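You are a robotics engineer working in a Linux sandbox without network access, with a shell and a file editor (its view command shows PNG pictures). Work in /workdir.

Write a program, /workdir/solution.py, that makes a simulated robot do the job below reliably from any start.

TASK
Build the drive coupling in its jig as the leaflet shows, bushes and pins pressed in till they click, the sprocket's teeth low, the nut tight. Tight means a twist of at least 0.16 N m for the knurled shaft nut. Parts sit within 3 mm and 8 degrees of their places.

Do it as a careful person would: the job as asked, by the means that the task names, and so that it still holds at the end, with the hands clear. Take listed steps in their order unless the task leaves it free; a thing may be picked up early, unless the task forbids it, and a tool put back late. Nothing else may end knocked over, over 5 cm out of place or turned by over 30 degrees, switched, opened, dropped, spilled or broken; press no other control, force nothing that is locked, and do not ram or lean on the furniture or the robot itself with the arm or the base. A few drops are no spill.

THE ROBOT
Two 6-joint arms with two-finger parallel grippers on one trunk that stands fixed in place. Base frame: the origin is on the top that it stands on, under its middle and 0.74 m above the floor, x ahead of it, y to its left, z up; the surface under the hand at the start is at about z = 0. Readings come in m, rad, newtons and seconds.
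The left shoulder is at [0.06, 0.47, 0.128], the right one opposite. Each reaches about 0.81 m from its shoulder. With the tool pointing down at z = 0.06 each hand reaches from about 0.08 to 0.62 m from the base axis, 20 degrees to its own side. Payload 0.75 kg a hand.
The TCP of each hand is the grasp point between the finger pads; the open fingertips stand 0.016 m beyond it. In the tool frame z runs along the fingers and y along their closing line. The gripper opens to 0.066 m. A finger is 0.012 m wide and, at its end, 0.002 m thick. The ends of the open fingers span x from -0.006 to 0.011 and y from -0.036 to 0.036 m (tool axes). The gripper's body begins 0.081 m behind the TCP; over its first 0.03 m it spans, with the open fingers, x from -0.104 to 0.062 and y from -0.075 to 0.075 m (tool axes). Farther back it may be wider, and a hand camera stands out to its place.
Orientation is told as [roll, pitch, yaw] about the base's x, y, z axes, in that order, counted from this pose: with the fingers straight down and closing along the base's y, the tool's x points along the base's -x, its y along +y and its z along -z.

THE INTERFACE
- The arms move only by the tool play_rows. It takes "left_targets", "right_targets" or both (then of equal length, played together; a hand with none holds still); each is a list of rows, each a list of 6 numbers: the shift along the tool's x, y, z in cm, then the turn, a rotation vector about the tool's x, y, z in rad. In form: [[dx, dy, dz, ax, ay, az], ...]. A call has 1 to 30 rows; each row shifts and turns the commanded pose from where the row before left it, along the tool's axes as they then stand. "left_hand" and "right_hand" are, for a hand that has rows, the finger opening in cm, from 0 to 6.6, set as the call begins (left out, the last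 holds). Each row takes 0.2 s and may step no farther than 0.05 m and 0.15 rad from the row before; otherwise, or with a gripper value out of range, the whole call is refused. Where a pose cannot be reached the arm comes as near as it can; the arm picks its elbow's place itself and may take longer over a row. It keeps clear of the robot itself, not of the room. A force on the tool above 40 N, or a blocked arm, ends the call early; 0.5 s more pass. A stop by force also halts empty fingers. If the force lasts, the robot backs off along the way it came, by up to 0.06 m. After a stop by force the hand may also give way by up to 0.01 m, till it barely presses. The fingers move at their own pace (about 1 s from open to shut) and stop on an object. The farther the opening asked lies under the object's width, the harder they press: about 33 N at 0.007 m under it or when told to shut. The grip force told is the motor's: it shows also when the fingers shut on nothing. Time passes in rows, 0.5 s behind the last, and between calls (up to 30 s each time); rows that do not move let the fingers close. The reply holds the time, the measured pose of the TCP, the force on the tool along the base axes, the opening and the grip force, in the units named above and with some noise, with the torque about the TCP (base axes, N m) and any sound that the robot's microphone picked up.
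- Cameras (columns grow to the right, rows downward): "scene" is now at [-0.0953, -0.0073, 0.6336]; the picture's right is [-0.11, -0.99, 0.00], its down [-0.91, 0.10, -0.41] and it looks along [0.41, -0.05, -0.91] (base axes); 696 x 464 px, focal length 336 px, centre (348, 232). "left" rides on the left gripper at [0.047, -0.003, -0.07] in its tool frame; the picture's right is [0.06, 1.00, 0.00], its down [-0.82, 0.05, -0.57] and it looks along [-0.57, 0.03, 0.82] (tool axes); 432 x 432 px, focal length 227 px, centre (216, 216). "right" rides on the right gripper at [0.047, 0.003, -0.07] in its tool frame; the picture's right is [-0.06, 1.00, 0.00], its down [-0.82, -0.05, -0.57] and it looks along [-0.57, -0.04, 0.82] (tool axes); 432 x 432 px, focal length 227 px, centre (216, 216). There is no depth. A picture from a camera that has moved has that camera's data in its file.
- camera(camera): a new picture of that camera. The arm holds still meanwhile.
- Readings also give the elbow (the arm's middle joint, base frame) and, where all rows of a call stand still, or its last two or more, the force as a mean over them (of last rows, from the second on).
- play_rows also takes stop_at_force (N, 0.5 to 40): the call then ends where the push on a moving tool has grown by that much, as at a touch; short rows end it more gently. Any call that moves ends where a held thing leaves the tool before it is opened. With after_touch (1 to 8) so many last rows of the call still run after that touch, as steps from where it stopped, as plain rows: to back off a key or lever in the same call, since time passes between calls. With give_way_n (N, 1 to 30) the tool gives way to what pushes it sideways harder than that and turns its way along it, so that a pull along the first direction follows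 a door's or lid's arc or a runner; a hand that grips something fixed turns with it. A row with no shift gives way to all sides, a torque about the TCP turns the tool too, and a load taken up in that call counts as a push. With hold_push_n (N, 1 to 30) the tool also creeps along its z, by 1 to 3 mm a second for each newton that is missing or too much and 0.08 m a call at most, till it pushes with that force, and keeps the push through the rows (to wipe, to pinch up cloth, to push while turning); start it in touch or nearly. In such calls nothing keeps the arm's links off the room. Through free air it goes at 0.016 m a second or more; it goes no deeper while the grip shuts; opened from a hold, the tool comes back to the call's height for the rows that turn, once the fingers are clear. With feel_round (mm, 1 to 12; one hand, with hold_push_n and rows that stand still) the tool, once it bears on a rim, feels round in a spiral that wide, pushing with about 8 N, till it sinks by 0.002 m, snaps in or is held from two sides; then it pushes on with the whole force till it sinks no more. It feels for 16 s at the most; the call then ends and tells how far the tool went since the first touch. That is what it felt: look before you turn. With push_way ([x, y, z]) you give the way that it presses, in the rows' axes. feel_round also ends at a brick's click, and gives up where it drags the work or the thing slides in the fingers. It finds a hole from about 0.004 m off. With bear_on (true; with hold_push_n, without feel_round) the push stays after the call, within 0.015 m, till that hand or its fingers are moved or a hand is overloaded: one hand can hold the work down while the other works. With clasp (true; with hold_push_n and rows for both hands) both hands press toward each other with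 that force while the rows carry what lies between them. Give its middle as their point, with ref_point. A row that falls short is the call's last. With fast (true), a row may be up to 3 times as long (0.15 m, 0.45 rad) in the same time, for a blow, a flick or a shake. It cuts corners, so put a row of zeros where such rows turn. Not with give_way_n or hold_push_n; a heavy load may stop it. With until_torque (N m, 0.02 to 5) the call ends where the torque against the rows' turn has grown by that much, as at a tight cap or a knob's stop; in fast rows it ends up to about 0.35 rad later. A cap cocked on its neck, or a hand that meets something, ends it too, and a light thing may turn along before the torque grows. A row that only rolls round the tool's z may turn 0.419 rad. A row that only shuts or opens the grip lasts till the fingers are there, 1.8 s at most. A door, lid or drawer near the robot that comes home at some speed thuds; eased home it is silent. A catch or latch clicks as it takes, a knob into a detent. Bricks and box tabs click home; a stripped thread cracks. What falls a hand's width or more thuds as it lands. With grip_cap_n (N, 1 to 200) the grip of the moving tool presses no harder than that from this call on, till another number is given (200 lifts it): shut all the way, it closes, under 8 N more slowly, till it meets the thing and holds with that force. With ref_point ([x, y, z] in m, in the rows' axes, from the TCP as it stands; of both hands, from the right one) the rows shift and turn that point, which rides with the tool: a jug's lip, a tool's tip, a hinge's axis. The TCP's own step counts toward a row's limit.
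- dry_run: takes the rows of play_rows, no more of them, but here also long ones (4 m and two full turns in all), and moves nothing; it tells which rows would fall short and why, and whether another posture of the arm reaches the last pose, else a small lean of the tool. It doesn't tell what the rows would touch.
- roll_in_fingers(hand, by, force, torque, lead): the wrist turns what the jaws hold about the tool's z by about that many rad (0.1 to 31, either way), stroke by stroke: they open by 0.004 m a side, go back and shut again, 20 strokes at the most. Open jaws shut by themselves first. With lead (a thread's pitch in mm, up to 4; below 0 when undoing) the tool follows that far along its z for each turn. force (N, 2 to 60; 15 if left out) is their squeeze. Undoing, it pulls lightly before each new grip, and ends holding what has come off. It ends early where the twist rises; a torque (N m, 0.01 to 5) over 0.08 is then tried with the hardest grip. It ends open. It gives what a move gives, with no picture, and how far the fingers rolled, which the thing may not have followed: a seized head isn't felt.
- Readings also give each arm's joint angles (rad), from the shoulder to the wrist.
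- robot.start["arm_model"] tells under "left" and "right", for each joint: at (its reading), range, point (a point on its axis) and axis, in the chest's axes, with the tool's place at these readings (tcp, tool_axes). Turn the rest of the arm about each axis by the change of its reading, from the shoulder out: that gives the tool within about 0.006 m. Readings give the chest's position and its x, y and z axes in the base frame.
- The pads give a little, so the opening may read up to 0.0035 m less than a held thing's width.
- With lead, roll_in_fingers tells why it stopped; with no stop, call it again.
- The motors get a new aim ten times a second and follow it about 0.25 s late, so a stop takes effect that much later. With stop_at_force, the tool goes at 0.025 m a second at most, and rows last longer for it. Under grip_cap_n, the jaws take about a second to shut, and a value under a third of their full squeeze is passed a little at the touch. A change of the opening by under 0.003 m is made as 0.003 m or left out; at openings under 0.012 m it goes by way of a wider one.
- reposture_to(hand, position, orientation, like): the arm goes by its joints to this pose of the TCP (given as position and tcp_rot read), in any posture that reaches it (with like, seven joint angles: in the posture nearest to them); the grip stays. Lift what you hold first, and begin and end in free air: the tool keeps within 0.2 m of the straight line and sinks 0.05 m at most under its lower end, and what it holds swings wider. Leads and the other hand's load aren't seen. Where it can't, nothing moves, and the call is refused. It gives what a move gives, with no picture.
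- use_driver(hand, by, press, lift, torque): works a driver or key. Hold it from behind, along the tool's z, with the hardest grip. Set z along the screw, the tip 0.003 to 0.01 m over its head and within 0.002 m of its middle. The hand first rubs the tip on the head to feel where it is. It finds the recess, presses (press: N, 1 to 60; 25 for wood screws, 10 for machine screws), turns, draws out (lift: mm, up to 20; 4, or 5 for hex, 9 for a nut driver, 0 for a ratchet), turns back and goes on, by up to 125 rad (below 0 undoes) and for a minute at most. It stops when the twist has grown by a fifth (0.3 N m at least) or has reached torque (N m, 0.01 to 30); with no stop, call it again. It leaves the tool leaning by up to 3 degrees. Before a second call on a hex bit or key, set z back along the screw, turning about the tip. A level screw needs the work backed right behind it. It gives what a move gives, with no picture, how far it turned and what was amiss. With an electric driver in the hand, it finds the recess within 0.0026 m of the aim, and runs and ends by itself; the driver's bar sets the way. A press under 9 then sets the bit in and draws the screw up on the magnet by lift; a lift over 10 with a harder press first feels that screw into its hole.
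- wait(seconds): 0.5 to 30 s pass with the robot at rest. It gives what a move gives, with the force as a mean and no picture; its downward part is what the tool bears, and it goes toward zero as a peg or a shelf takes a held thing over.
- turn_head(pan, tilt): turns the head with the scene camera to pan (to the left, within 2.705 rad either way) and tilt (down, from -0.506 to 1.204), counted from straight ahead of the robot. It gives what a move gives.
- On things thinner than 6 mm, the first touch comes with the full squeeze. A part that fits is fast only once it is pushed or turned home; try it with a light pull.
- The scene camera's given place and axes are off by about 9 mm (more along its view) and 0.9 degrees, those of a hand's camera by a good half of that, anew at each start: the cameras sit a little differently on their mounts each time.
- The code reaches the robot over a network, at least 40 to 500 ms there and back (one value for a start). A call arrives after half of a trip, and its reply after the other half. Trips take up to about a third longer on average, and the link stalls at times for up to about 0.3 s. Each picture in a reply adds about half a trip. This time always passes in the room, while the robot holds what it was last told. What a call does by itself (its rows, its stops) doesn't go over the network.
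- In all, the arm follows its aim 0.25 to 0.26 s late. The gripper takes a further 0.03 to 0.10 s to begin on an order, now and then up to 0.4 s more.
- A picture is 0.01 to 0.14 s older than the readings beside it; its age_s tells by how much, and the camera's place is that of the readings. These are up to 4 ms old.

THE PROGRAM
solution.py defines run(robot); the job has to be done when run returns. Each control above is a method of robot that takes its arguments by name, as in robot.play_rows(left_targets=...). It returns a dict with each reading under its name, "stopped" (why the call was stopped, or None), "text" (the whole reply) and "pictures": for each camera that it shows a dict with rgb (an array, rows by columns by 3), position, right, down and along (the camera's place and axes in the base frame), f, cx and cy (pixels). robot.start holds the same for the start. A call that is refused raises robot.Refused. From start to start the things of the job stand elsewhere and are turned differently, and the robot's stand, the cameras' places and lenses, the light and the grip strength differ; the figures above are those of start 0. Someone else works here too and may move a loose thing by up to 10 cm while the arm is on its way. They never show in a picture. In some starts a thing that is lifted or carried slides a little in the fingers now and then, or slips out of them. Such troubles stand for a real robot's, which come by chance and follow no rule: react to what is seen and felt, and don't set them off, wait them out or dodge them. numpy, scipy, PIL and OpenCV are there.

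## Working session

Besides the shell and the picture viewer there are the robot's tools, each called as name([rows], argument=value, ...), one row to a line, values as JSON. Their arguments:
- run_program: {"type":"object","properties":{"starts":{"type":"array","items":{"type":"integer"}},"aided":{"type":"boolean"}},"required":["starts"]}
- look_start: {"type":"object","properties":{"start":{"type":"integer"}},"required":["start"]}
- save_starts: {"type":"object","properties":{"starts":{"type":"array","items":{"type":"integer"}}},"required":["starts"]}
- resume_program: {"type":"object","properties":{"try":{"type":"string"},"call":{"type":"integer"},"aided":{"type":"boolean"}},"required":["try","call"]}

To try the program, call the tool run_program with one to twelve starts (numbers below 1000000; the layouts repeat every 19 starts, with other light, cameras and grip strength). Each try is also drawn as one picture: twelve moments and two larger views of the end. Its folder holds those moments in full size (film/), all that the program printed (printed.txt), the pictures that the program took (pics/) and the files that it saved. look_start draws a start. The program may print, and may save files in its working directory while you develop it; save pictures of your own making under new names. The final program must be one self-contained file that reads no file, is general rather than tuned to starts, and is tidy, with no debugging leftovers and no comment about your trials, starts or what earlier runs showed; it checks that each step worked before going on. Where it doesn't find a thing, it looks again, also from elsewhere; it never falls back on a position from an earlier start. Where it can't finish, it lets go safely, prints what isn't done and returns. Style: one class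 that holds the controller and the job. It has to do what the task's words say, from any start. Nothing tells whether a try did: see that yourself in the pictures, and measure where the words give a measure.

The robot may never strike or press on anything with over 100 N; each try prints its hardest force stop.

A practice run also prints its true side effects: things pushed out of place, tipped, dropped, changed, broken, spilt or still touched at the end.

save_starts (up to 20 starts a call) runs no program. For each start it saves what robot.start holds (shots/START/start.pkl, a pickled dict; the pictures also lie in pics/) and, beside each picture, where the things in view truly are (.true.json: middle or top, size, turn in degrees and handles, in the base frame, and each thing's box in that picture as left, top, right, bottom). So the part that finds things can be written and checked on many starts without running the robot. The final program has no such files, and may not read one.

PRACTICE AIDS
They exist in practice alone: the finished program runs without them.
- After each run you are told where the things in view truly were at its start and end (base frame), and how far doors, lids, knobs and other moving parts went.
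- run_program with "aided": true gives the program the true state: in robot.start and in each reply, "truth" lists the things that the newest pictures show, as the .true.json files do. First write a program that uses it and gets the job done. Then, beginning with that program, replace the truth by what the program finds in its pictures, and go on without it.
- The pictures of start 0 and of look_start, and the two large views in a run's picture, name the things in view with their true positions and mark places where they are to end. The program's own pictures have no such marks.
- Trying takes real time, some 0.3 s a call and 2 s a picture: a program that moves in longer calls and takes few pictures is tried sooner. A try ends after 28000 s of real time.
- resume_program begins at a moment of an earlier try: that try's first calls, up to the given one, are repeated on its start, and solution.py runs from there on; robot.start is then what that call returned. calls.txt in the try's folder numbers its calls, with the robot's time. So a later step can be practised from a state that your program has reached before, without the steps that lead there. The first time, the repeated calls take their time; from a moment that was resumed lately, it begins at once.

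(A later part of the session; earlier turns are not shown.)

run_program(starts=[0,1,3,4,6,7,8,9,10,11], aided=true)

```text
start 0: the program ran to its end; ended at 1693 s after 998 calls; force stops 0; side effects: none; picture: runs/026_start0/film.png
truly, at the start (base frame, m): bronze thrust ring middle [0.465, 0.053, 0.005], turned -46.0 degrees; upper coupling hub middle [0.386, 0.205, 0.039], turned 179.0 degrees; ball bearing middle [0.175, 0.0, 0.006], turned 164.0 degrees; brass distance collar middle [0.106, -0.12, 0.007], turned -110.0 degrees; chain sprocket middle [0.265, -0.163, 0.008], turned 26.0 degrees; rubber bush middle [0.196, 0.239, 0.012], turned 93.0 degrees; drive pin middle [0.249, -0.271, 0.007], turned -180.0 degrees; rubber bush middle [0.211, 0.342, 0.012], turned 84.0 degrees; drive pin middle [0.401, -0.081, 0.007], turned 104.0 degrees; rubber bush middle [0.262, 0.311, 0.012], turned 134.0 degrees; drive pin middle [0.4, 0.062, 0.007], turned 35.0 degrees; rubber bush middle [0.201, 0.142, 0.012], turned 103.0 degrees; drive pin middle [0.315, -0.294, 0.007], turned -137.0 degrees; knurled shaft nut middle [0.309, -0.442, 0.008], turned -56.0 degrees; pin block middle [0.39, -0.24, 0.015], turned -90.0 degrees; lower coupling hub middle [0.31, 0.0, 0.043], turned -90.0 degrees
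truly, at the end (base frame, m): upper coupling hub middle [0.31, -0.001, 0.106], turned 156.0 degrees; ball bearing middle [0.31, 0.0, 0.099], turned 123.0 degrees; chain sprocket middle [0.31, -0.001, 0.126], turned -8.0 degrees; drive pin middle [0.296, 0.035, 0.069], turned 83.0 degrees; drive pin middle [0.324, -0.036, 0.069], turned -81.0 degrees; drive pin middle [0.345, 0.013, 0.069], turned 10.0 degrees; drive pin middle [0.275, -0.014, 0.069], turned -163.0 degrees; knurled shaft nut middle [0.31, -0.001, 0.142], turned -21.0 degrees; pin block middle [0.39, -0.24, 0.015], turned -90.0 degrees; parts bin middle [0.59, 0.52, 0.063], turned -92.0 degrees; ear defenders middle [0.61, -0.5, 0.041], turned -20.0 degrees

start 1: the program ran to its end; ended at 1542 s after 908 calls; force stops 2, the hardest at 40 N; side effects: none; picture: runs/026_start1/film.png
truly, at the start (base frame, m): bronze thrust ring middle [0.098, -0.053, 0.005], turned -61.0 degrees; upper coupling hub middle [0.366, 0.334, 0.039], turned 139.0 degrees; ball bearing middle [0.156, 0.172, 0.006], turned 83.0 degrees; brass distance collar middle [0.21, -0.213, 0.007], turned 9.0 degrees; chain sprocket middle [0.176, -0.119, 0.008], turned -164.0 degrees; rubber bush middle [0.109, 0.35, 0.012], turned 175.0 degrees; drive pin middle [0.4, -0.337, 0.007], turned -102.0 degrees; rubber bush middle [0.071, 0.223, 0.012], turned -26.0 degrees; drive pin middle [0.013, -0.107, 0.007], turned -65.0 degrees; rubber bush middle [0.199, 0.12, 0.012], turned -100.0 degrees; drive pin middle [0.371, 0.038, 0.007], turned -104.0 degrees; rubber bush middle [0.315, 0.162, 0.012], turned 138.0 degrees; drive pin middle [0.338, -0.006, 0.007], turned 117.0 degrees; knurled shaft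 nut middle [0.029, -0.174, 0.008], turned -128.0 degrees; leaflet middle [0.504, -0.048, 0.133], turned -88.0 degrees; lower coupling hub middle [0.21, 0.0, 0.043], turned -90.0 degrees
truly, at the end (base frame, m): upper coupling hub middle [0.21, 0.0, 0.106], turned 91.0 degrees; ball bearing middle [0.156, 0.172, 0.006], turned 83.0 degrees; chain sprocket middle [0.176, -0.119, 0.008], turned -164.0 degrees; drive pin middle [0.237, -0.026, 0.069], turned -35.0 degrees; drive pin middle [0.013, -0.107, 0.007], turned -65.0 degrees; drive pin middle [0.237, 0.028, 0.069], turned 36.0 degrees; drive pin middle [0.184, -0.027, 0.069], turned -160.0 degrees; knurled shaft nut middle [0.029, -0.174, 0.008], turned -128.0 degrees; lower coupling hub middle [0.21, 0.0, 0.043], turned -90.0 degrees; parts bin middle [0.49, 0.52, 0.063], turned -92.0 degrees; pin block middle [0.29, -0.24, 0.015], turned -90.0 degrees

start 3: the program ran to its end; ended at 1987 s after 897 calls; force stops 2, the hardest at 56 N; side effects: none; picture: runs/026_start3/film.png
truly, at the start (base frame, m): bronze thrust ring middle [0.111, 0.197, 0.005], turned -108.0 degrees; upper coupling hub middle [0.332, 0.152, 0.039], turned 71.0 degrees; ball bearing middle [0.343, -0.187, 0.006], turned 82.0 degrees; brass distance collar middle [0.395, 0.038, 0.007], turned 166.0 degrees; chain sprocket middle [0.292, -0.444, 0.008], turned -24.0 degrees; rubber bush middle [0.212, -0.039, 0.012], turned 53.0 degrees; drive pin middle [0.335, -0.333, 0.007], turned -86.0 degrees; rubber bush middle [0.448, 0.008, 0.012], turned 88.0 degrees; drive pin middle [0.509, -0.305, 0.007], turned 38.0 degrees; rubber bush middle [0.216, 0.255, 0.012], turned 4.0 degrees; drive pin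 middle [0.255, -0.309, 0.007], turned 63.0 degrees; rubber bush middle [0.437, 0.207, 0.012], turned 65.0 degrees; drive pin middle [0.556, -0.381, 0.007], turned -5.0 degrees; knurled shaft nut middle [0.473, -0.09, 0.008], turned 108.0 degrees; lower coupling hub middle [0.36, -0.05, 0.043], turned -90.0 degrees; pin block middle [0.44, -0.29, 0.015], turned -90.0 degrees
truly, at the end (base frame, m): upper coupling hub middle [0.36, -0.049, 0.106], turned -91.0 degrees; ball bearing middle [0.343, -0.187, 0.006], turned 82.0 degrees; brass distance collar middle [0.395, 0.038, 0.007], turned 166.0 degrees; chain sprocket middle [0.292, -0.444, 0.008], turned -24.0 degrees; drive pin middle [0.388, -0.023, 0.07], turned 60.0 degrees; drive pin middle [0.386, -0.077, 0.068], turned -121.0 degrees; drive pin middle [0.334, -0.022, 0.069], turned 138.0 degrees; drive pin middle [0.332, -0.075, 0.069], turned -156.0 degrees; knurled shaft nut middle [0.473, -0.09, 0.008], turned 108.0 degrees; pin block middle [0.44, -0.29, 0.015], turned -90.0 degrees; parts bin middle [0.64, 0.47, 0.063], turned -92.0 degrees; ear defenders middle [0.66, -0.55, 0.041], turned -20.0 degrees

start 4: the program ran to its end; ended at 773 s after 472 calls; force stops 0; side effects: none; picture: runs/026_start4/film.png
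truly, at the start (base frame, m): bronze thrust ring middle [0.332, 0.326, 0.005], turned 88.0 degrees; upper coupling hub middle [0.404, 0.229, 0.039], turned -175.0 degrees; ball bearing middle [0.297, -0.217, 0.006], turned 12.0 degrees; brass distance collar middle [0.215, -0.278, 0.007], turned 88.0 degrees; chain sprocket middle [0.324, -0.142, 0.008], turned -31.0 degrees; rubber bush middle [0.248, 0.204, 0.012], turned 103.0 degrees; drive pin middle [0.375, -0.327, 0.007], turned -78.0 degrees; rubber bush middle [0.546, 0.357, 0.012], turned -93.0 degrees; drive pin middle [0.479, 0.069, 0.007], turned -172.0 degrees; rubber bush middle [0.225, 0.048, 0.012], turned 135.0 degrees; drive pin middle [0.599, -0.21, 0.007], turned -35.0 degrees; rubber bush middle [0.258, 0.419, 0.012], turned -5.0 degrees; drive pin middle [0.364, -0.222, 0.007], turned -9.0 degrees; knurled shaft nut middle [0.245, -0.052, 0.008], turned 115.0 degrees; lower coupling hub middle [0.36, 0.05, 0.043], turned -90.0 degrees; pin block middle [0.44, -0.19, 0.015], turned -90.0 degrees
truly, at the end (base frame, m): upper coupling hub middle [0.36, 0.051, 0.106], turned 179.0 degrees; ball bearing middle [0.297, -0.217, 0.006], turned 12.0 degrees; brass distance collar middle [0.215, -0.278, 0.007], turned 88.0 degrees; chain sprocket middle [0.324, -0.142, 0.008], turned -31.0 degrees; drive pin middle [0.387, 0.023, 0.069], turned -73.0 degrees; drive pin middle [0.479, 0.069, 0.007], turned -172.0 degrees; drive pin middle [0.599, -0.21, 0.007], turned -35.0 degrees; drive pin middle [0.333, 0.024, 0.069], turned -162.0 degrees; knurled shaft nut middle [0.245, -0.052, 0.008], turned 115.0 degrees; pin block middle [0.44, -0.19, 0.015], turned -90.0 degrees; ear defenders middle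 [0.66, -0.45, 0.041], turned -20.0 degrees; parts bin middle [0.64, 0.57, 0.063], turned -92.0 degrees

start 6: the program ran to its end; ended at 1234 s after 660 calls; force stops 0; side effects: none; picture: runs/026_start6/film.png
truly, at the start (base frame, m): bronze thrust ring middle [0.22, 0.055, 0.005], turned 173.0 degrees; upper coupling hub middle [0.09, 0.122, 0.039], turned -166.0 degrees; ball bearing middle [0.265, -0.014, 0.006], turned -142.0 degrees; brass distance collar middle [0.261, -0.154, 0.007], turned 161.0 degrees; chain sprocket middle [-0.061, -0.231, 0.008], turned 41.0 degrees; rubber bush middle [0.081, 0.25, 0.012], turned 79.0 degrees; drive pin middle [0.35, -0.403, 0.007], turned -108.0 degrees; rubber bush middle [-0.078, 0.271, 0.012], turned 107.0 degrees; drive pin middle [0.129, -0.251, 0.007], turned -168.0 degrees; rubber bush middle [0.051, -0.149, 0.012], turned 25.0 degrees; drive pin middle [-0.096, -0.092, 0.007], turned 159.0 degrees; rubber bush middle [0.191, 0.115, 0.012], turned -54.0 degrees; drive pin middle [0.314, -0.233, 0.007], turned 142.0 degrees; knurled shaft nut middle [0.149, -0.186, 0.008], turned 93.0 degrees; parts bin middle [0.44, 0.47, 0.063], turned -92.0 degrees; ear defenders middle [0.46, -0.55, 0.041], turned -20.0 degrees
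truly, at the end (base frame, m): upper coupling hub middle [0.16, -0.051, 0.106], turned 179.0 degrees; ball bearing middle [0.265, -0.014, 0.006], turned -142.0 degrees; brass distance collar middle [0.261, -0.154, 0.007], turned 161.0 degrees; chain sprocket middle [-0.061, -0.231, 0.008], turned 41.0 degrees; drive pin middle [0.35, -0.403, 0.007], turned -108.0 degrees; drive pin middle [0.129, -0.251, 0.007], turned -168.0 degrees; drive pin middle [0.134, -0.024, 0.069], turned 48.0 degrees; drive pin middle [0.187, -0.024, 0.069], turned 33.0 degrees; knurled shaft nut middle [0.149, -0.186, 0.008], turned 93.0 degrees; parts bin middle [0.44, 0.47, 0.063], turned -92.0 degrees; ear defenders middle [0.46, -0.55, 0.041], turned -20.0 degrees; pin block middle [0.24, -0.29, 0.015], turned -90.0 degrees; penetrating oil can middle [0.5, 0.79, 0.081], turned -90.0 degrees

start 7: the program ran to its end; ended at 1419 s after 704 calls; force stops 0; side effects: none; picture: runs/026_start7/film.png
truly, at the start (base frame, m): bronze thrust ring middle [0.34, 0.33, 0.005], turned 133.0 degrees; upper coupling hub middle [0.522, 0.359, 0.039], turned 9.0 degrees; ball bearing middle [0.361, -0.08, 0.006], turned 4.0 degrees; brass distance collar middle [0.512, -0.115, 0.007], turned 83.0 degrees; chain sprocket middle [0.199, -0.261, 0.008], turned -139.0 degrees; rubber bush middle [0.238, 0.255, 0.012], turned 13.0 degrees; drive pin middle [0.278, -0.243, 0.007], turned -107.0 degrees; rubber bush middle [0.273, 0.168, 0.012], turned 15.0 degrees; drive pin middle [0.493, -0.05, 0.007], turned -120.0 degrees; rubber bush middle [0.18, 0.068, 0.012], turned 85.0 degrees; drive pin middle [0.343, -0.321, 0.007], turned -129.0 degrees; rubber bush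 middle [0.451, 0.166, 0.012], turned -59.0 degrees; drive pin middle [0.211, -0.089, 0.007], turned 154.0 degrees; knurled shaft nut middle [0.421, -0.338, 0.008], turned -76.0 degrees; lower coupling hub middle [0.36, 0.05, 0.043], turned -90.0 degrees; pin block middle [0.44, -0.19, 0.015], turned -90.0 degrees
truly, at the end (base frame, m): upper coupling hub middle [0.36, 0.05, 0.106], turned -92.0 degrees; ball bearing middle [0.36, 0.05, 0.099], turned -11.0 degrees; brass distance collar middle [0.512, -0.115, 0.007], turned 83.0 degrees; chain sprocket middle [0.199, -0.261, 0.008], turned -139.0 degrees; drive pin middle [0.334, 0.078, 0.069], turned -170.0 degrees; drive pin middle [0.387, 0.076, 0.069], turned 70.0 degrees; drive pin middle [0.332, 0.024, 0.069], turned -141.0 degrees; drive pin middle [0.386, 0.022, 0.069], turned -35.0 degrees; knurled shaft nut middle [0.421, -0.338, 0.008], turned -76.0 degrees; pin block middle [0.44, -0.19, 0.015], turned -90.0 degrees; ear defenders middle [0.66, -0.45, 0.041], turned -20.0 degrees; parts bin middle [0.64, 0.57, 0.063], turned -92.0 degrees

start 8: the program ran to its end; ended at 1547 s after 950 calls; force stops 0; side effects: none; picture: runs/026_start8/film.png
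truly, at the start (base frame, m): bronze thrust ring middle [0.218, 0.228, 0.005], turned 87.0 degrees; upper coupling hub middle [0.109, 0.299, 0.039], turned 79.0 degrees; ball bearing middle [0.114, 0.009, 0.006], turned -3.0 degrees; brass distance collar middle [0.2, -0.155, 0.007], turned 29.0 degrees; chain sprocket middle [0.08, -0.214, 0.008], turned -53.0 degrees; rubber bush middle [0.184, 0.169, 0.012], turned 22.0 degrees; drive pin middle [0.412, -0.236, 0.007], turned -46.0 degrees; rubber bush middle [0.394, 0.231, 0.012], turned -126.0 degrees; drive pin middle [0.233, -0.344, 0.007], turned 67.0 degrees; rubber bush middle [0.364, 0.074, 0.012], turned -2.0 degrees; drive pin middle [0.22, -0.264, 0.007], turned -73.0 degrees; rubber bush middle [0.431, 0.348, 0.012], turned -81.0 degrees; drive pin middle [0.376, -0.04, 0.007], turned -88.0 degrees; knurled shaft nut middle [0.564, -0.202, 0.008], turned -33.0 degrees; lower coupling hub middle [0.26, 0.05, 0.043], turned -90.0 degrees; pin block middle [0.34, -0.19, 0.015], turned -90.0 degrees
truly, at the end (base frame, m): upper coupling hub middle [0.26, 0.05, 0.106], turned 63.0 degrees; ball bearing middle [0.26, 0.05, 0.099], turned -45.0 degrees; chain sprocket middle [0.26, 0.05, 0.126], turned -133.0 degrees; drive pin middle [0.248, 0.086, 0.069], turned 143.0 degrees; drive pin middle [0.223, 0.038, 0.069], turned 173.0 degrees; drive pin middle [0.271, 0.014, 0.069], turned -84.0 degrees; drive pin middle [0.296, 0.062, 0.069], turned 15.0 degrees; knurled shaft nut middle [0.26, 0.05, 0.142], turned 135.0 degrees; ear defenders middle [0.56, -0.45, 0.041], turned -20.0 degrees; parts bin middle [0.54, 0.57, 0.063], turned -92.0 degrees; pin block middle [0.34, -0.19, 0.015], turned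 -90.0 degrees

start 9: the program ran to its end; ended at 1066 s after 557 calls; force stops 0; side effects: none; picture: runs/026_start9/film.png
truly, at the start (base frame, m): bronze thrust ring middle [0.08, 0.121, 0.005], turned -155.0 degrees; upper coupling hub middle [0.23, 0.447, 0.039], turned 69.0 degrees; ball bearing middle [0.258, -0.123, 0.006], turned 174.0 degrees; brass distance collar middle [0.45, 0.062, 0.007], turned -69.0 degrees; chain sprocket middle [0.426, -0.399, 0.008], turned 8.0 degrees; rubber bush middle [0.526, 0.352, 0.012], turned 126.0 degrees; drive pin middle [0.3, -0.177, 0.007], turned 82.0 degrees; rubber bush middle [0.302, 0.227, 0.012], turned 109.0 degrees; drive pin middle [0.466, 0.0, 0.007], turned 14.0 degrees; rubber bush middle [0.262, 0.135, 0.012], turned 10.0 degrees; drive pin middle [0.36, -0.082, 0.007], turned 158.0 degrees; rubber bush middle [0.256, 0.319, 0.012], turned 140.0 degrees; drive pin middle [0.407, -0.062, 0.007], turned -57.0 degrees; knurled shaft nut middle [0.33, -0.293, 0.008], turned 89.0 degrees; lower coupling hub middle [0.36, 0.05, 0.043], turned -90.0 degrees; pin block middle [0.44, -0.19, 0.015], turned -90.0 degrees
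truly, at the end (base frame, m): upper coupling hub middle [0.361, 0.05, 0.106], turned 1.0 degrees; ball bearing middle [0.258, -0.123, 0.006], turned 174.0 degrees; chain sprocket middle [0.426, -0.399, 0.008], turned 8.0 degrees; drive pin middle [0.334, 0.022, 0.069], turned -161.0 degrees; drive pin middle [0.333, 0.076, 0.069], turned 140.0 degrees; drive pin middle [0.387, 0.077, 0.069], turned 58.0 degrees; drive pin middle [0.407, -0.062, 0.007], turned -57.0 degrees; knurled shaft nut middle [0.33, -0.293, 0.008], turned 89.0 degrees; pin block middle [0.44, -0.19, 0.015], turned -90.0 degrees; ear defenders middle [0.66, -0.45, 0.041], turned -20.0 degrees; parts bin middle [0.64, 0.57, 0.063], turned -92.0 degrees

start 10: the program ran to its end; ended at 1442 s after 847 calls; force stops 0; side effects: none; picture: runs/026_start10/film.png
truly, at the start (base frame, m): bronze thrust ring middle [0.26, 0.347, 0.005], turned 87.0 degrees; upper coupling hub middle [0.517, 0.374, 0.039], turned 120.0 degrees; ball bearing middle [0.493, 0.062, 0.006], turned -78.0 degrees; brass distance collar middle [0.533, -0.312, 0.007], turned 116.0 degrees; chain sprocket middle [0.159, -0.131, 0.008], turned 42.0 degrees; rubber bush middle [0.208, 0.161, 0.012], turned 55.0 degrees; drive pin middle [0.37, -0.358, 0.007], turned -112.0 degrees; rubber bush middle [0.398, 0.242, 0.012], turned 0.0 degrees; drive pin middle [0.256, -0.259, 0.007], turned 44.0 degrees; rubber bush middle [0.16, 0.248, 0.012], turned 118.0 degrees; drive pin middle [0.447, 0.044, 0.007], turned 28.0 degrees; rubber bush middle [0.386, 0.168, 0.012], turned -90.0 degrees; drive pin middle [0.244, -0.095, 0.007], turned -176.0 degrees; knurled shaft nut middle [0.304, -0.122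, 0.008], turned 103.0 degrees; lower coupling hub middle [0.36, 0.05, 0.043], turned -90.0 degrees; pin block middle [0.44, -0.19, 0.015], turned -90.0 degrees
truly, at the end (base frame, m): upper coupling hub middle [0.36, 0.051, 0.106], turned 94.0 degrees; ball bearing middle [0.36, 0.051, 0.099], turned -105.0 degrees; brass distance collar middle [0.533, -0.312, 0.007], turned 117.0 degrees; chain sprocket middle [0.159, -0.131, 0.008], turned 42.0 degrees; drive pin middle [0.331, 0.076, 0.069], turned 173.0 degrees; drive pin middle [0.335, 0.022, 0.069], turned -156.0 degrees; drive pin middle [0.389, 0.026, 0.069], turned -116.0 degrees; drive pin middle [0.385, 0.08, 0.069], turned 37.0 degrees; knurled shaft nut middle [0.304, -0.122, 0.008], turned 103.0 degrees; pin block middle [0.44, -0.19, 0.015], turned -90.0 degrees; ear defenders middle [0.66, -0.45, 0.041], turned -20.0 degrees; leaflet middle [0.651, -0.029, 0.133], turned -88.0 degrees; lower coupling hub middle [0.36, 0.051, 0.043], turned -86.0 degrees; parts bin middle [0.64, 0.57, 0.063], turned -92.0 degrees

start 11: the program ran to its end; ended at 1448 s after 1069 calls; force stops 1, the hardest at 40 N; side effects: none; picture: runs/026_start11/film.png
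truly, at the start (base frame, m): bronze thrust ring middle [0.073, 0.256, 0.005], turned 113.0 degrees; upper coupling hub middle [0.244, 0.248, 0.039], turned -103.0 degrees; ball bearing middle [0.153, -0.145, 0.006], turned -26.0 degrees; brass distance collar middle [0.344, -0.029, 0.007], turned 97.0 degrees; chain sprocket middle [0.256, -0.419, 0.008], turned -102.0 degrees; rubber bush middle [0.242, 0.144, 0.012], turned -171.0 degrees; drive pin middle [0.366, -0.261, 0.007], turned -106.0 degrees; rubber bush middle [0.342, 0.367, 0.012], turned -171.0 degrees; drive pin middle [0.21, -0.321, 0.007], turned 172.0 degrees; rubber bush middle [0.291, 0.102, 0.012], turned -86.0 degrees; drive pin middle [0.094, -0.297, 0.007], turned -56.0 degrees; rubber bush middle [0.131, 0.354, 0.012], turned 161.0 degrees; drive pin middle [0.069, -0.209, 0.007], turned -32.0 degrees; knurled shaft nut middle [0.336, -0.078, 0.008], turned 74.0 degrees; leaflet middle [0.503, 0.008, 0.133], turned -92.0 degrees; pin block middle [0.29, -0.24, 0.015], turned -90.0 degrees
truly, at the end (base frame, m): upper coupling hub middle [0.21, 0.001, 0.106], turned -90.0 degrees; ball bearing middle [0.153, -0.145, 0.006], turned -26.0 degrees; brass distance collar middle [0.344, -0.029, 0.007], turned 97.0 degrees; chain sprocket middle [0.256, -0.419, 0.008], turned -102.0 degrees; rubber bush middle [0.183, 0.027, 0.054], turned -156.0 degrees; drive pin middle [0.366, -0.261, 0.007], turned -106.0 degrees; rubber bush middle [0.183, -0.026, 0.054], turned 128.0 degrees; drive pin middle [0.237, -0.026, 0.069], turned -91.0 degrees; rubber bush middle [0.237, -0.027, 0.054], turned -76.0 degrees; drive pin middle [0.094, -0.297, 0.007], turned -56.0 degrees; rubber bush middle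 [0.237, 0.027, 0.054], turned 80.0 degrees; drive pin middle [0.183, -0.026, 0.069], turned -161.0 degrees; knurled shaft nut middle [0.336, -0.078, 0.008], turned 74.0 degrees; pin block middle [0.29, -0.24, 0.015], turned -90.0 degrees; parts bin middle [0.49, 0.52, 0.063], turned -92.0 degrees; lower coupling hub middle [0.21, 0.0, 0.043], turned -90.0 degrees
```

```bash
cd /workdir; python3 tmp/sum.py 026 150 > tmp/s.txt; wc tmp/s.txt; grep -E "=====|NUT|last|Error|Setback" tmp/s.txt | cut -c1-150
```

```text
 1117 15646 78545 tmp/s.txt
===== 026_start0
  NUT turned 38.1 n 76 median 0.12 sd 0.021 [0.09, 0.11, 0.13, 0.12, 0.14, 0.25, 0.28, 0.37, 0.24]
  NUT true [(0.106, 179.0), (0.142, 8.0)] tip [-0.48 0.22 2.99] Fz 14.4
  NUT more [0.42, 0.48, 0.47, 0.51, 0.5, 0.51]
  NUT true [(0.106, 171.0), (0.142, -7.0)] tip [-0.49 0.6 -0.42] Fz 24.1
  NUT more [0.42, 0.44, 0.51, 0.45, 0.49, 0.47]
  NUT true [(0.106, 156.0), (0.142, -21.0)] tip [-0.84 0.64 -0.39] Fz 24.6
  last == 14 call 997
===== 026_start1
  Traceback (most recent call last):
  raise Setback(f"the {step.kind} is not fitted")
  <run_path>.Setback: the pin is not fitted
  last == 09 call 549
===== 026_start10
  Traceback (most recent call last):
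  raise Setback(f"the {step.kind} is not fitted")
  <run_path>.Setback: the collar is not fitted
  last == 11 call 616
===== 026_start11
  Traceback (most recent call last):
  raise Setback(f"the {step.kind} is not fitted")
  <run_path>.Setback: the pin is not fitted
  last == 08 call 496
===== 026_start3
  if self.searches > 3: raise RuntimeError('searches')
  RuntimeError: searches
  last == 09 call 791
===== 026_start4
  Traceback (most recent call last):
  raise Setback(f"the {step.kind} is not fitted")
  <run_path>.Setback: the pin is not fitted
  last == 08 call 443
===== 026_start6
  Traceback (most recent call last):
  raise Setback(f"the {step.kind} is not fitted")
  <run_path>.Setback: the pin is not fitted
  last == 08 call 650
===== 026_start7
  Traceback (most recent call last):
  raise Setback(f"the {step.kind} is not fitted")
  <run_path>.Setback: the collar is not fitted
  last == 11 call 657
===== 026_start8
  NUT turned 37.8 n 74 median 0.14 sd 0.019 [0.16, 0.15, 0.15, 0.16, 0.14, 0.22, 0.28, 0.37, 0.37]
  NUT true [(0.106, 86.0), (0.142, 164.0)] tip [0.78 -0.45 2.73] Fz 14.8
  NUT more [0.44, 0.46, 0.51, 0.54, 0.55, 0.53]
  NUT true [(0.106, 77.0), (0.142, 149.0)] tip [0.99 -1.08 0.03] Fz 20.2
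  NUT more [0.49, 0.52, 0.49, 0.58, 0.58, 0.57]
  NUT true [(0.106, 63.0), (0.142, 135.0)] tip [0.57 -1.11 0.03] Fz 22.7
  last == 14 call 949
===== 026_start9
  Traceback (most recent call last):
  raise Setback(f"the {step.kind} is not fitted")
  <run_path>.Setback: the pin is not fitted
  last == 09 call 543
```

```bash
cd /workdir && ls && wc -l src/*.py && cat mk.sh && ls runs | tail -15
```

```text
mk.sh
o.sh
pics
runs
shots
solution.py
src
start0
tmp
   93 src/a_head.py
   86 src/b_parts.py
  255 src/c_vision.py
   67 src/d_arm.py
   87 src/e_find.py
   87 src/f_room.py
  454 src/g_job.py
  157 src/h_pick.py
  286 src/i_fit.py
 1572 total
#!/bin/bash
cd /workdir; python3 - "$@" <<'PY'
import sys,glob
parts=[open(f).read().strip('\n') for f in sorted(glob.glob('src/*.py'))]
out=parts[0]
for p in parts[1:]: out+=('\n\n' if p.startswith('    ') else '\n\n\n')+p
out+='\n'
if len(sys.argv)>1: out+=open('tmp/dev.py').read()+open(sys.argv[1]).read()
compile(out,'solution.py','exec'); open('solution.py','w').write(out)
PY
024_start2
024_start3
024_start5
025_start3
025_start5
026_start0
026_start1
026_start10
026_start11
026_start3
026_start4
026_start6
026_start7
026_start8
026_start9
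```

```bash
cd /workdir && cat src/a_head.py src/b_parts.py
```

```text
"""Build the drive coupling in its jig, in the leaflet's order.

The arms' joint errors and the hand cameras' mounts are calibrated on the lower hub and on
the fingers. Every part is then found, measured and checked by fitting its outline to pictures.
Poses are 4x4 matrices; lengths are in metres and angles in radians unless noted.
"""
from collections import namedtuple
from functools import lru_cache
from types import SimpleNamespace

import cv2
import numpy as np
from scipy.ndimage import distance_transform_edt, map_coordinates
from scipy.optimize import least_squares
from scipy.spatial.transform import Rotation

MM = 1e-3
DEG = np.pi / 180
UP = np.array([0.0, 0.0, 1.0])
HANDS = ("left", "right")


# ---------------------------------------------------------------- poses

def pose(position=(0, 0, 0), rotation=None):
    matrix = np.eye(4)
    matrix[:3, 3] = position
    if rotation is not None:
        matrix[:3, :3] = rotation
    return matrix


def shift(x=0.0, y=0.0, z=0.0):
    return pose((x, y, z))


def turn_y(angle):
    c, s = np.cos(angle), np.sin(angle)
    return np.array([[c, 0, s, 0], [0, 1, 0, 0], [-s, 0, c, 0], [0, 0, 0, 1.0]])


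def turn_z(angle):
    c, s = np.cos(angle), np.sin(angle)
    return np.array([[c, -s, 0, 0], [s, c, 0, 0], [0, 0, 1, 0], [0, 0, 0, 1.0]])


def inverse(matrix):
    return pose(-matrix[:3, :3].T @ matrix[:3, 3], matrix[:3, :3].T)


def carry(matrix, points):
    return np.asarray(points) @ matrix[:3, :3].T + matrix[:3, 3]


def from_twist(twist):
    return pose(twist[:3], cv2.Rodrigues(np.array(twist[3:], float))[0])


def to_twist(matrix):
    return np.r_[matrix[:3, 3], Rotation.from_matrix(matrix[:3, :3]).as_rotvec()]


def adjoint(matrix):
    """The matrix that takes a twist from a frame to its parent."""
    rotation = matrix[:3, :3]
    return np.block([[rotation, np.cross(matrix[:3, 3], rotation.T).T], [np.zeros((3, 3)), rotation]])


def heading(vector):
    return float(np.arctan2(vector[1], vector[0]))


def wrap(angle, period=2 * np.pi):
    return (angle + period / 2) % period - period / 2


def flat_gap(a, b):
    """Horizontal distance between two poses."""
    return float(np.hypot(*(a[:2, 3] - b[:2, 3])))


def lean(a, b):
    """Angle between the z axes of two poses."""
    return float(np.arccos(np.clip(a[:3, 2] @ b[:3, 2], -1, 1)))


def swing(a, b):
    """The least rotation that takes direction a to direction b."""
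    axis = np.cross(a, b)
    size = np.linalg.norm(axis)
    return from_twist(np.r_[0, 0, 0, axis * np.arctan2(size, np.dot(a, b)) / max(size, 1e-12)])


# ---------------------------------------------------------------- parts

# A shape is a set of upright cylinders, plus circles drawn on their faces and straight edges.
# A cylinder's `edges` name those that show in a picture: t(op), b(ottom), s(ides).
# `squash` scales a soft shape along its y.
Solid = namedtuple("Solid", "radius bottom top edges x y")
Circle = namedtuple("Circle", "radius z x y facing")
Shape = namedtuple("Shape", "solids circles lines squash", defaults=((), (), 1.0))


def solid(radius, bottom, top, edges="tbs", at=(0, 0)):
    return Solid(radius * MM, bottom * MM, top * MM, edges, at[0] * MM, at[1] * MM)


def circle(radius, z, at=(0, 0), facing=1):
    return Circle(radius * MM, z * MM, at[0] * MM, at[1] * MM, facing)


def bore(radius, top):
    return circle(radius, top), circle(radius, 0, facing=-1)


def raised(shape, z, at=(0, 0)):
    """The shape moved by so many millimetres."""
    dx, dy, dz = at[0] * MM, at[1] * MM, z * MM
    return Shape(
        tuple(s._replace(bottom=s.bottom + dz, top=s.top + dz, x=s.x + dx, y=s.y + dy) for s in shape.solids),
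        tuple(c._replace(z=c.z + dz, x=c.x + dx, y=c.y + dy) for c in shape.circles))


def height(shape):
    return max(s.top for s in shape.solids)


def radius(shape):
    return max(s.radius for s in shape.solids)


HOLES = [(38 * np.cos(a), 38 * np.sin(a)) for a in np.pi / 4 + np.arange(4) * np.pi / 2]
HUB_FACE = 59 * MM

# The lower hub's origin is on its face; every other part's is under its foot.
SHAPES = {
    "lower hub": Shape((solid(54.9, -18, 0, "t"), solid(14.7, 0, 14.8, "t")),
                       tuple(circle(10.1, 0, at) for at in HOLES)),
    "upper hub": Shape((solid(54.9, 0, 12.2, "t"), solid(19, 12.2, 26.1), solid(8, 26.1, 65.3, "ts"),
                        solid(4.6, 65.3, 78.3, "ts")), tuple(circle(5.35, 12.2, at) for at in HOLES)),
    "ring": Shape((solid(21.9, 0, 9),), bore(15.8, 9)),
    "bush": Shape((solid(9.7, 0, 16.5), solid(12.1, 16.5, 24.5)), bore(5.7, 24.5)),
    "pin": Shape((solid(4.4, 0, 34), solid(8.2, 34, 45.6, "bs"), solid(7.5, 45.6, 47, "t"))),
    "bearing": Shape((solid(17.4, 0, 11),), bore(8.5, 11) + bore(11.3, 11) + bore(15.5, 11)),
    "collar": Shape((solid(12.45, 0, 13.8),), bore(8.45, 13.8)),
    "sprocket": Shape((solid(23.3, 0, 5.2, ""), solid(15.2, 5.2, 16)), bore(8.65, 16)),
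    "nut": Shape((solid(10, 0, 5), solid(14.3, 5, 16)), bore(5.55, 16)),
}
LOOSE = tuple(kind for kind in SHAPES if kind != "lower hub")
JIG = Shape((solid(60, -59, -49), solid(55, -18, 0), solid(15, 0, 15))
            + tuple(solid(18, -59, -49, at=(x, y)) for x in (-46, -23, 0, 23, 46) for y in (-58, -35, 35, 58)))


# How each part can rest on the bench: its pose over the spot under its middle. A part that
# lies points its top along x.
def standing(kind, inverted=False):
    return shift(z=height(SHAPES[kind])) @ turn_y(np.pi) if inverted else np.eye(4)


def lying(kind, slope, middle):
    return shift(z=middle * MM) @ turn_y(np.pi / 2 - slope * DEG) @ shift(z=-height(SHAPES[kind]) / 2)


STANCES = {kind: {"upright": standing(kind)} for kind in LOOSE}
STANCES["pin"] = {"lying": lying("pin", 6, 7.3)}

# Corners of a finger's silhouette, from its outer edge round the tip to its inner edge; y
# counts from the pad.
FINGER = np.array([[13.3, 15.5, -15], [7.6, 0.28, 16], [-2.27, -0.08, 14.9], [-15.3, 3.6, -20]]) * MM


def finger_corners(opening):
    return [(FINGER + [0, opening / 2, 0]) * [1, side, 1] for side in (1, -1)]


def finger_shape(opening):
    return Shape((), lines=tuple((c[i], c[i + 1]) for c in finger_corners(opening) for i in range(3)))
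```

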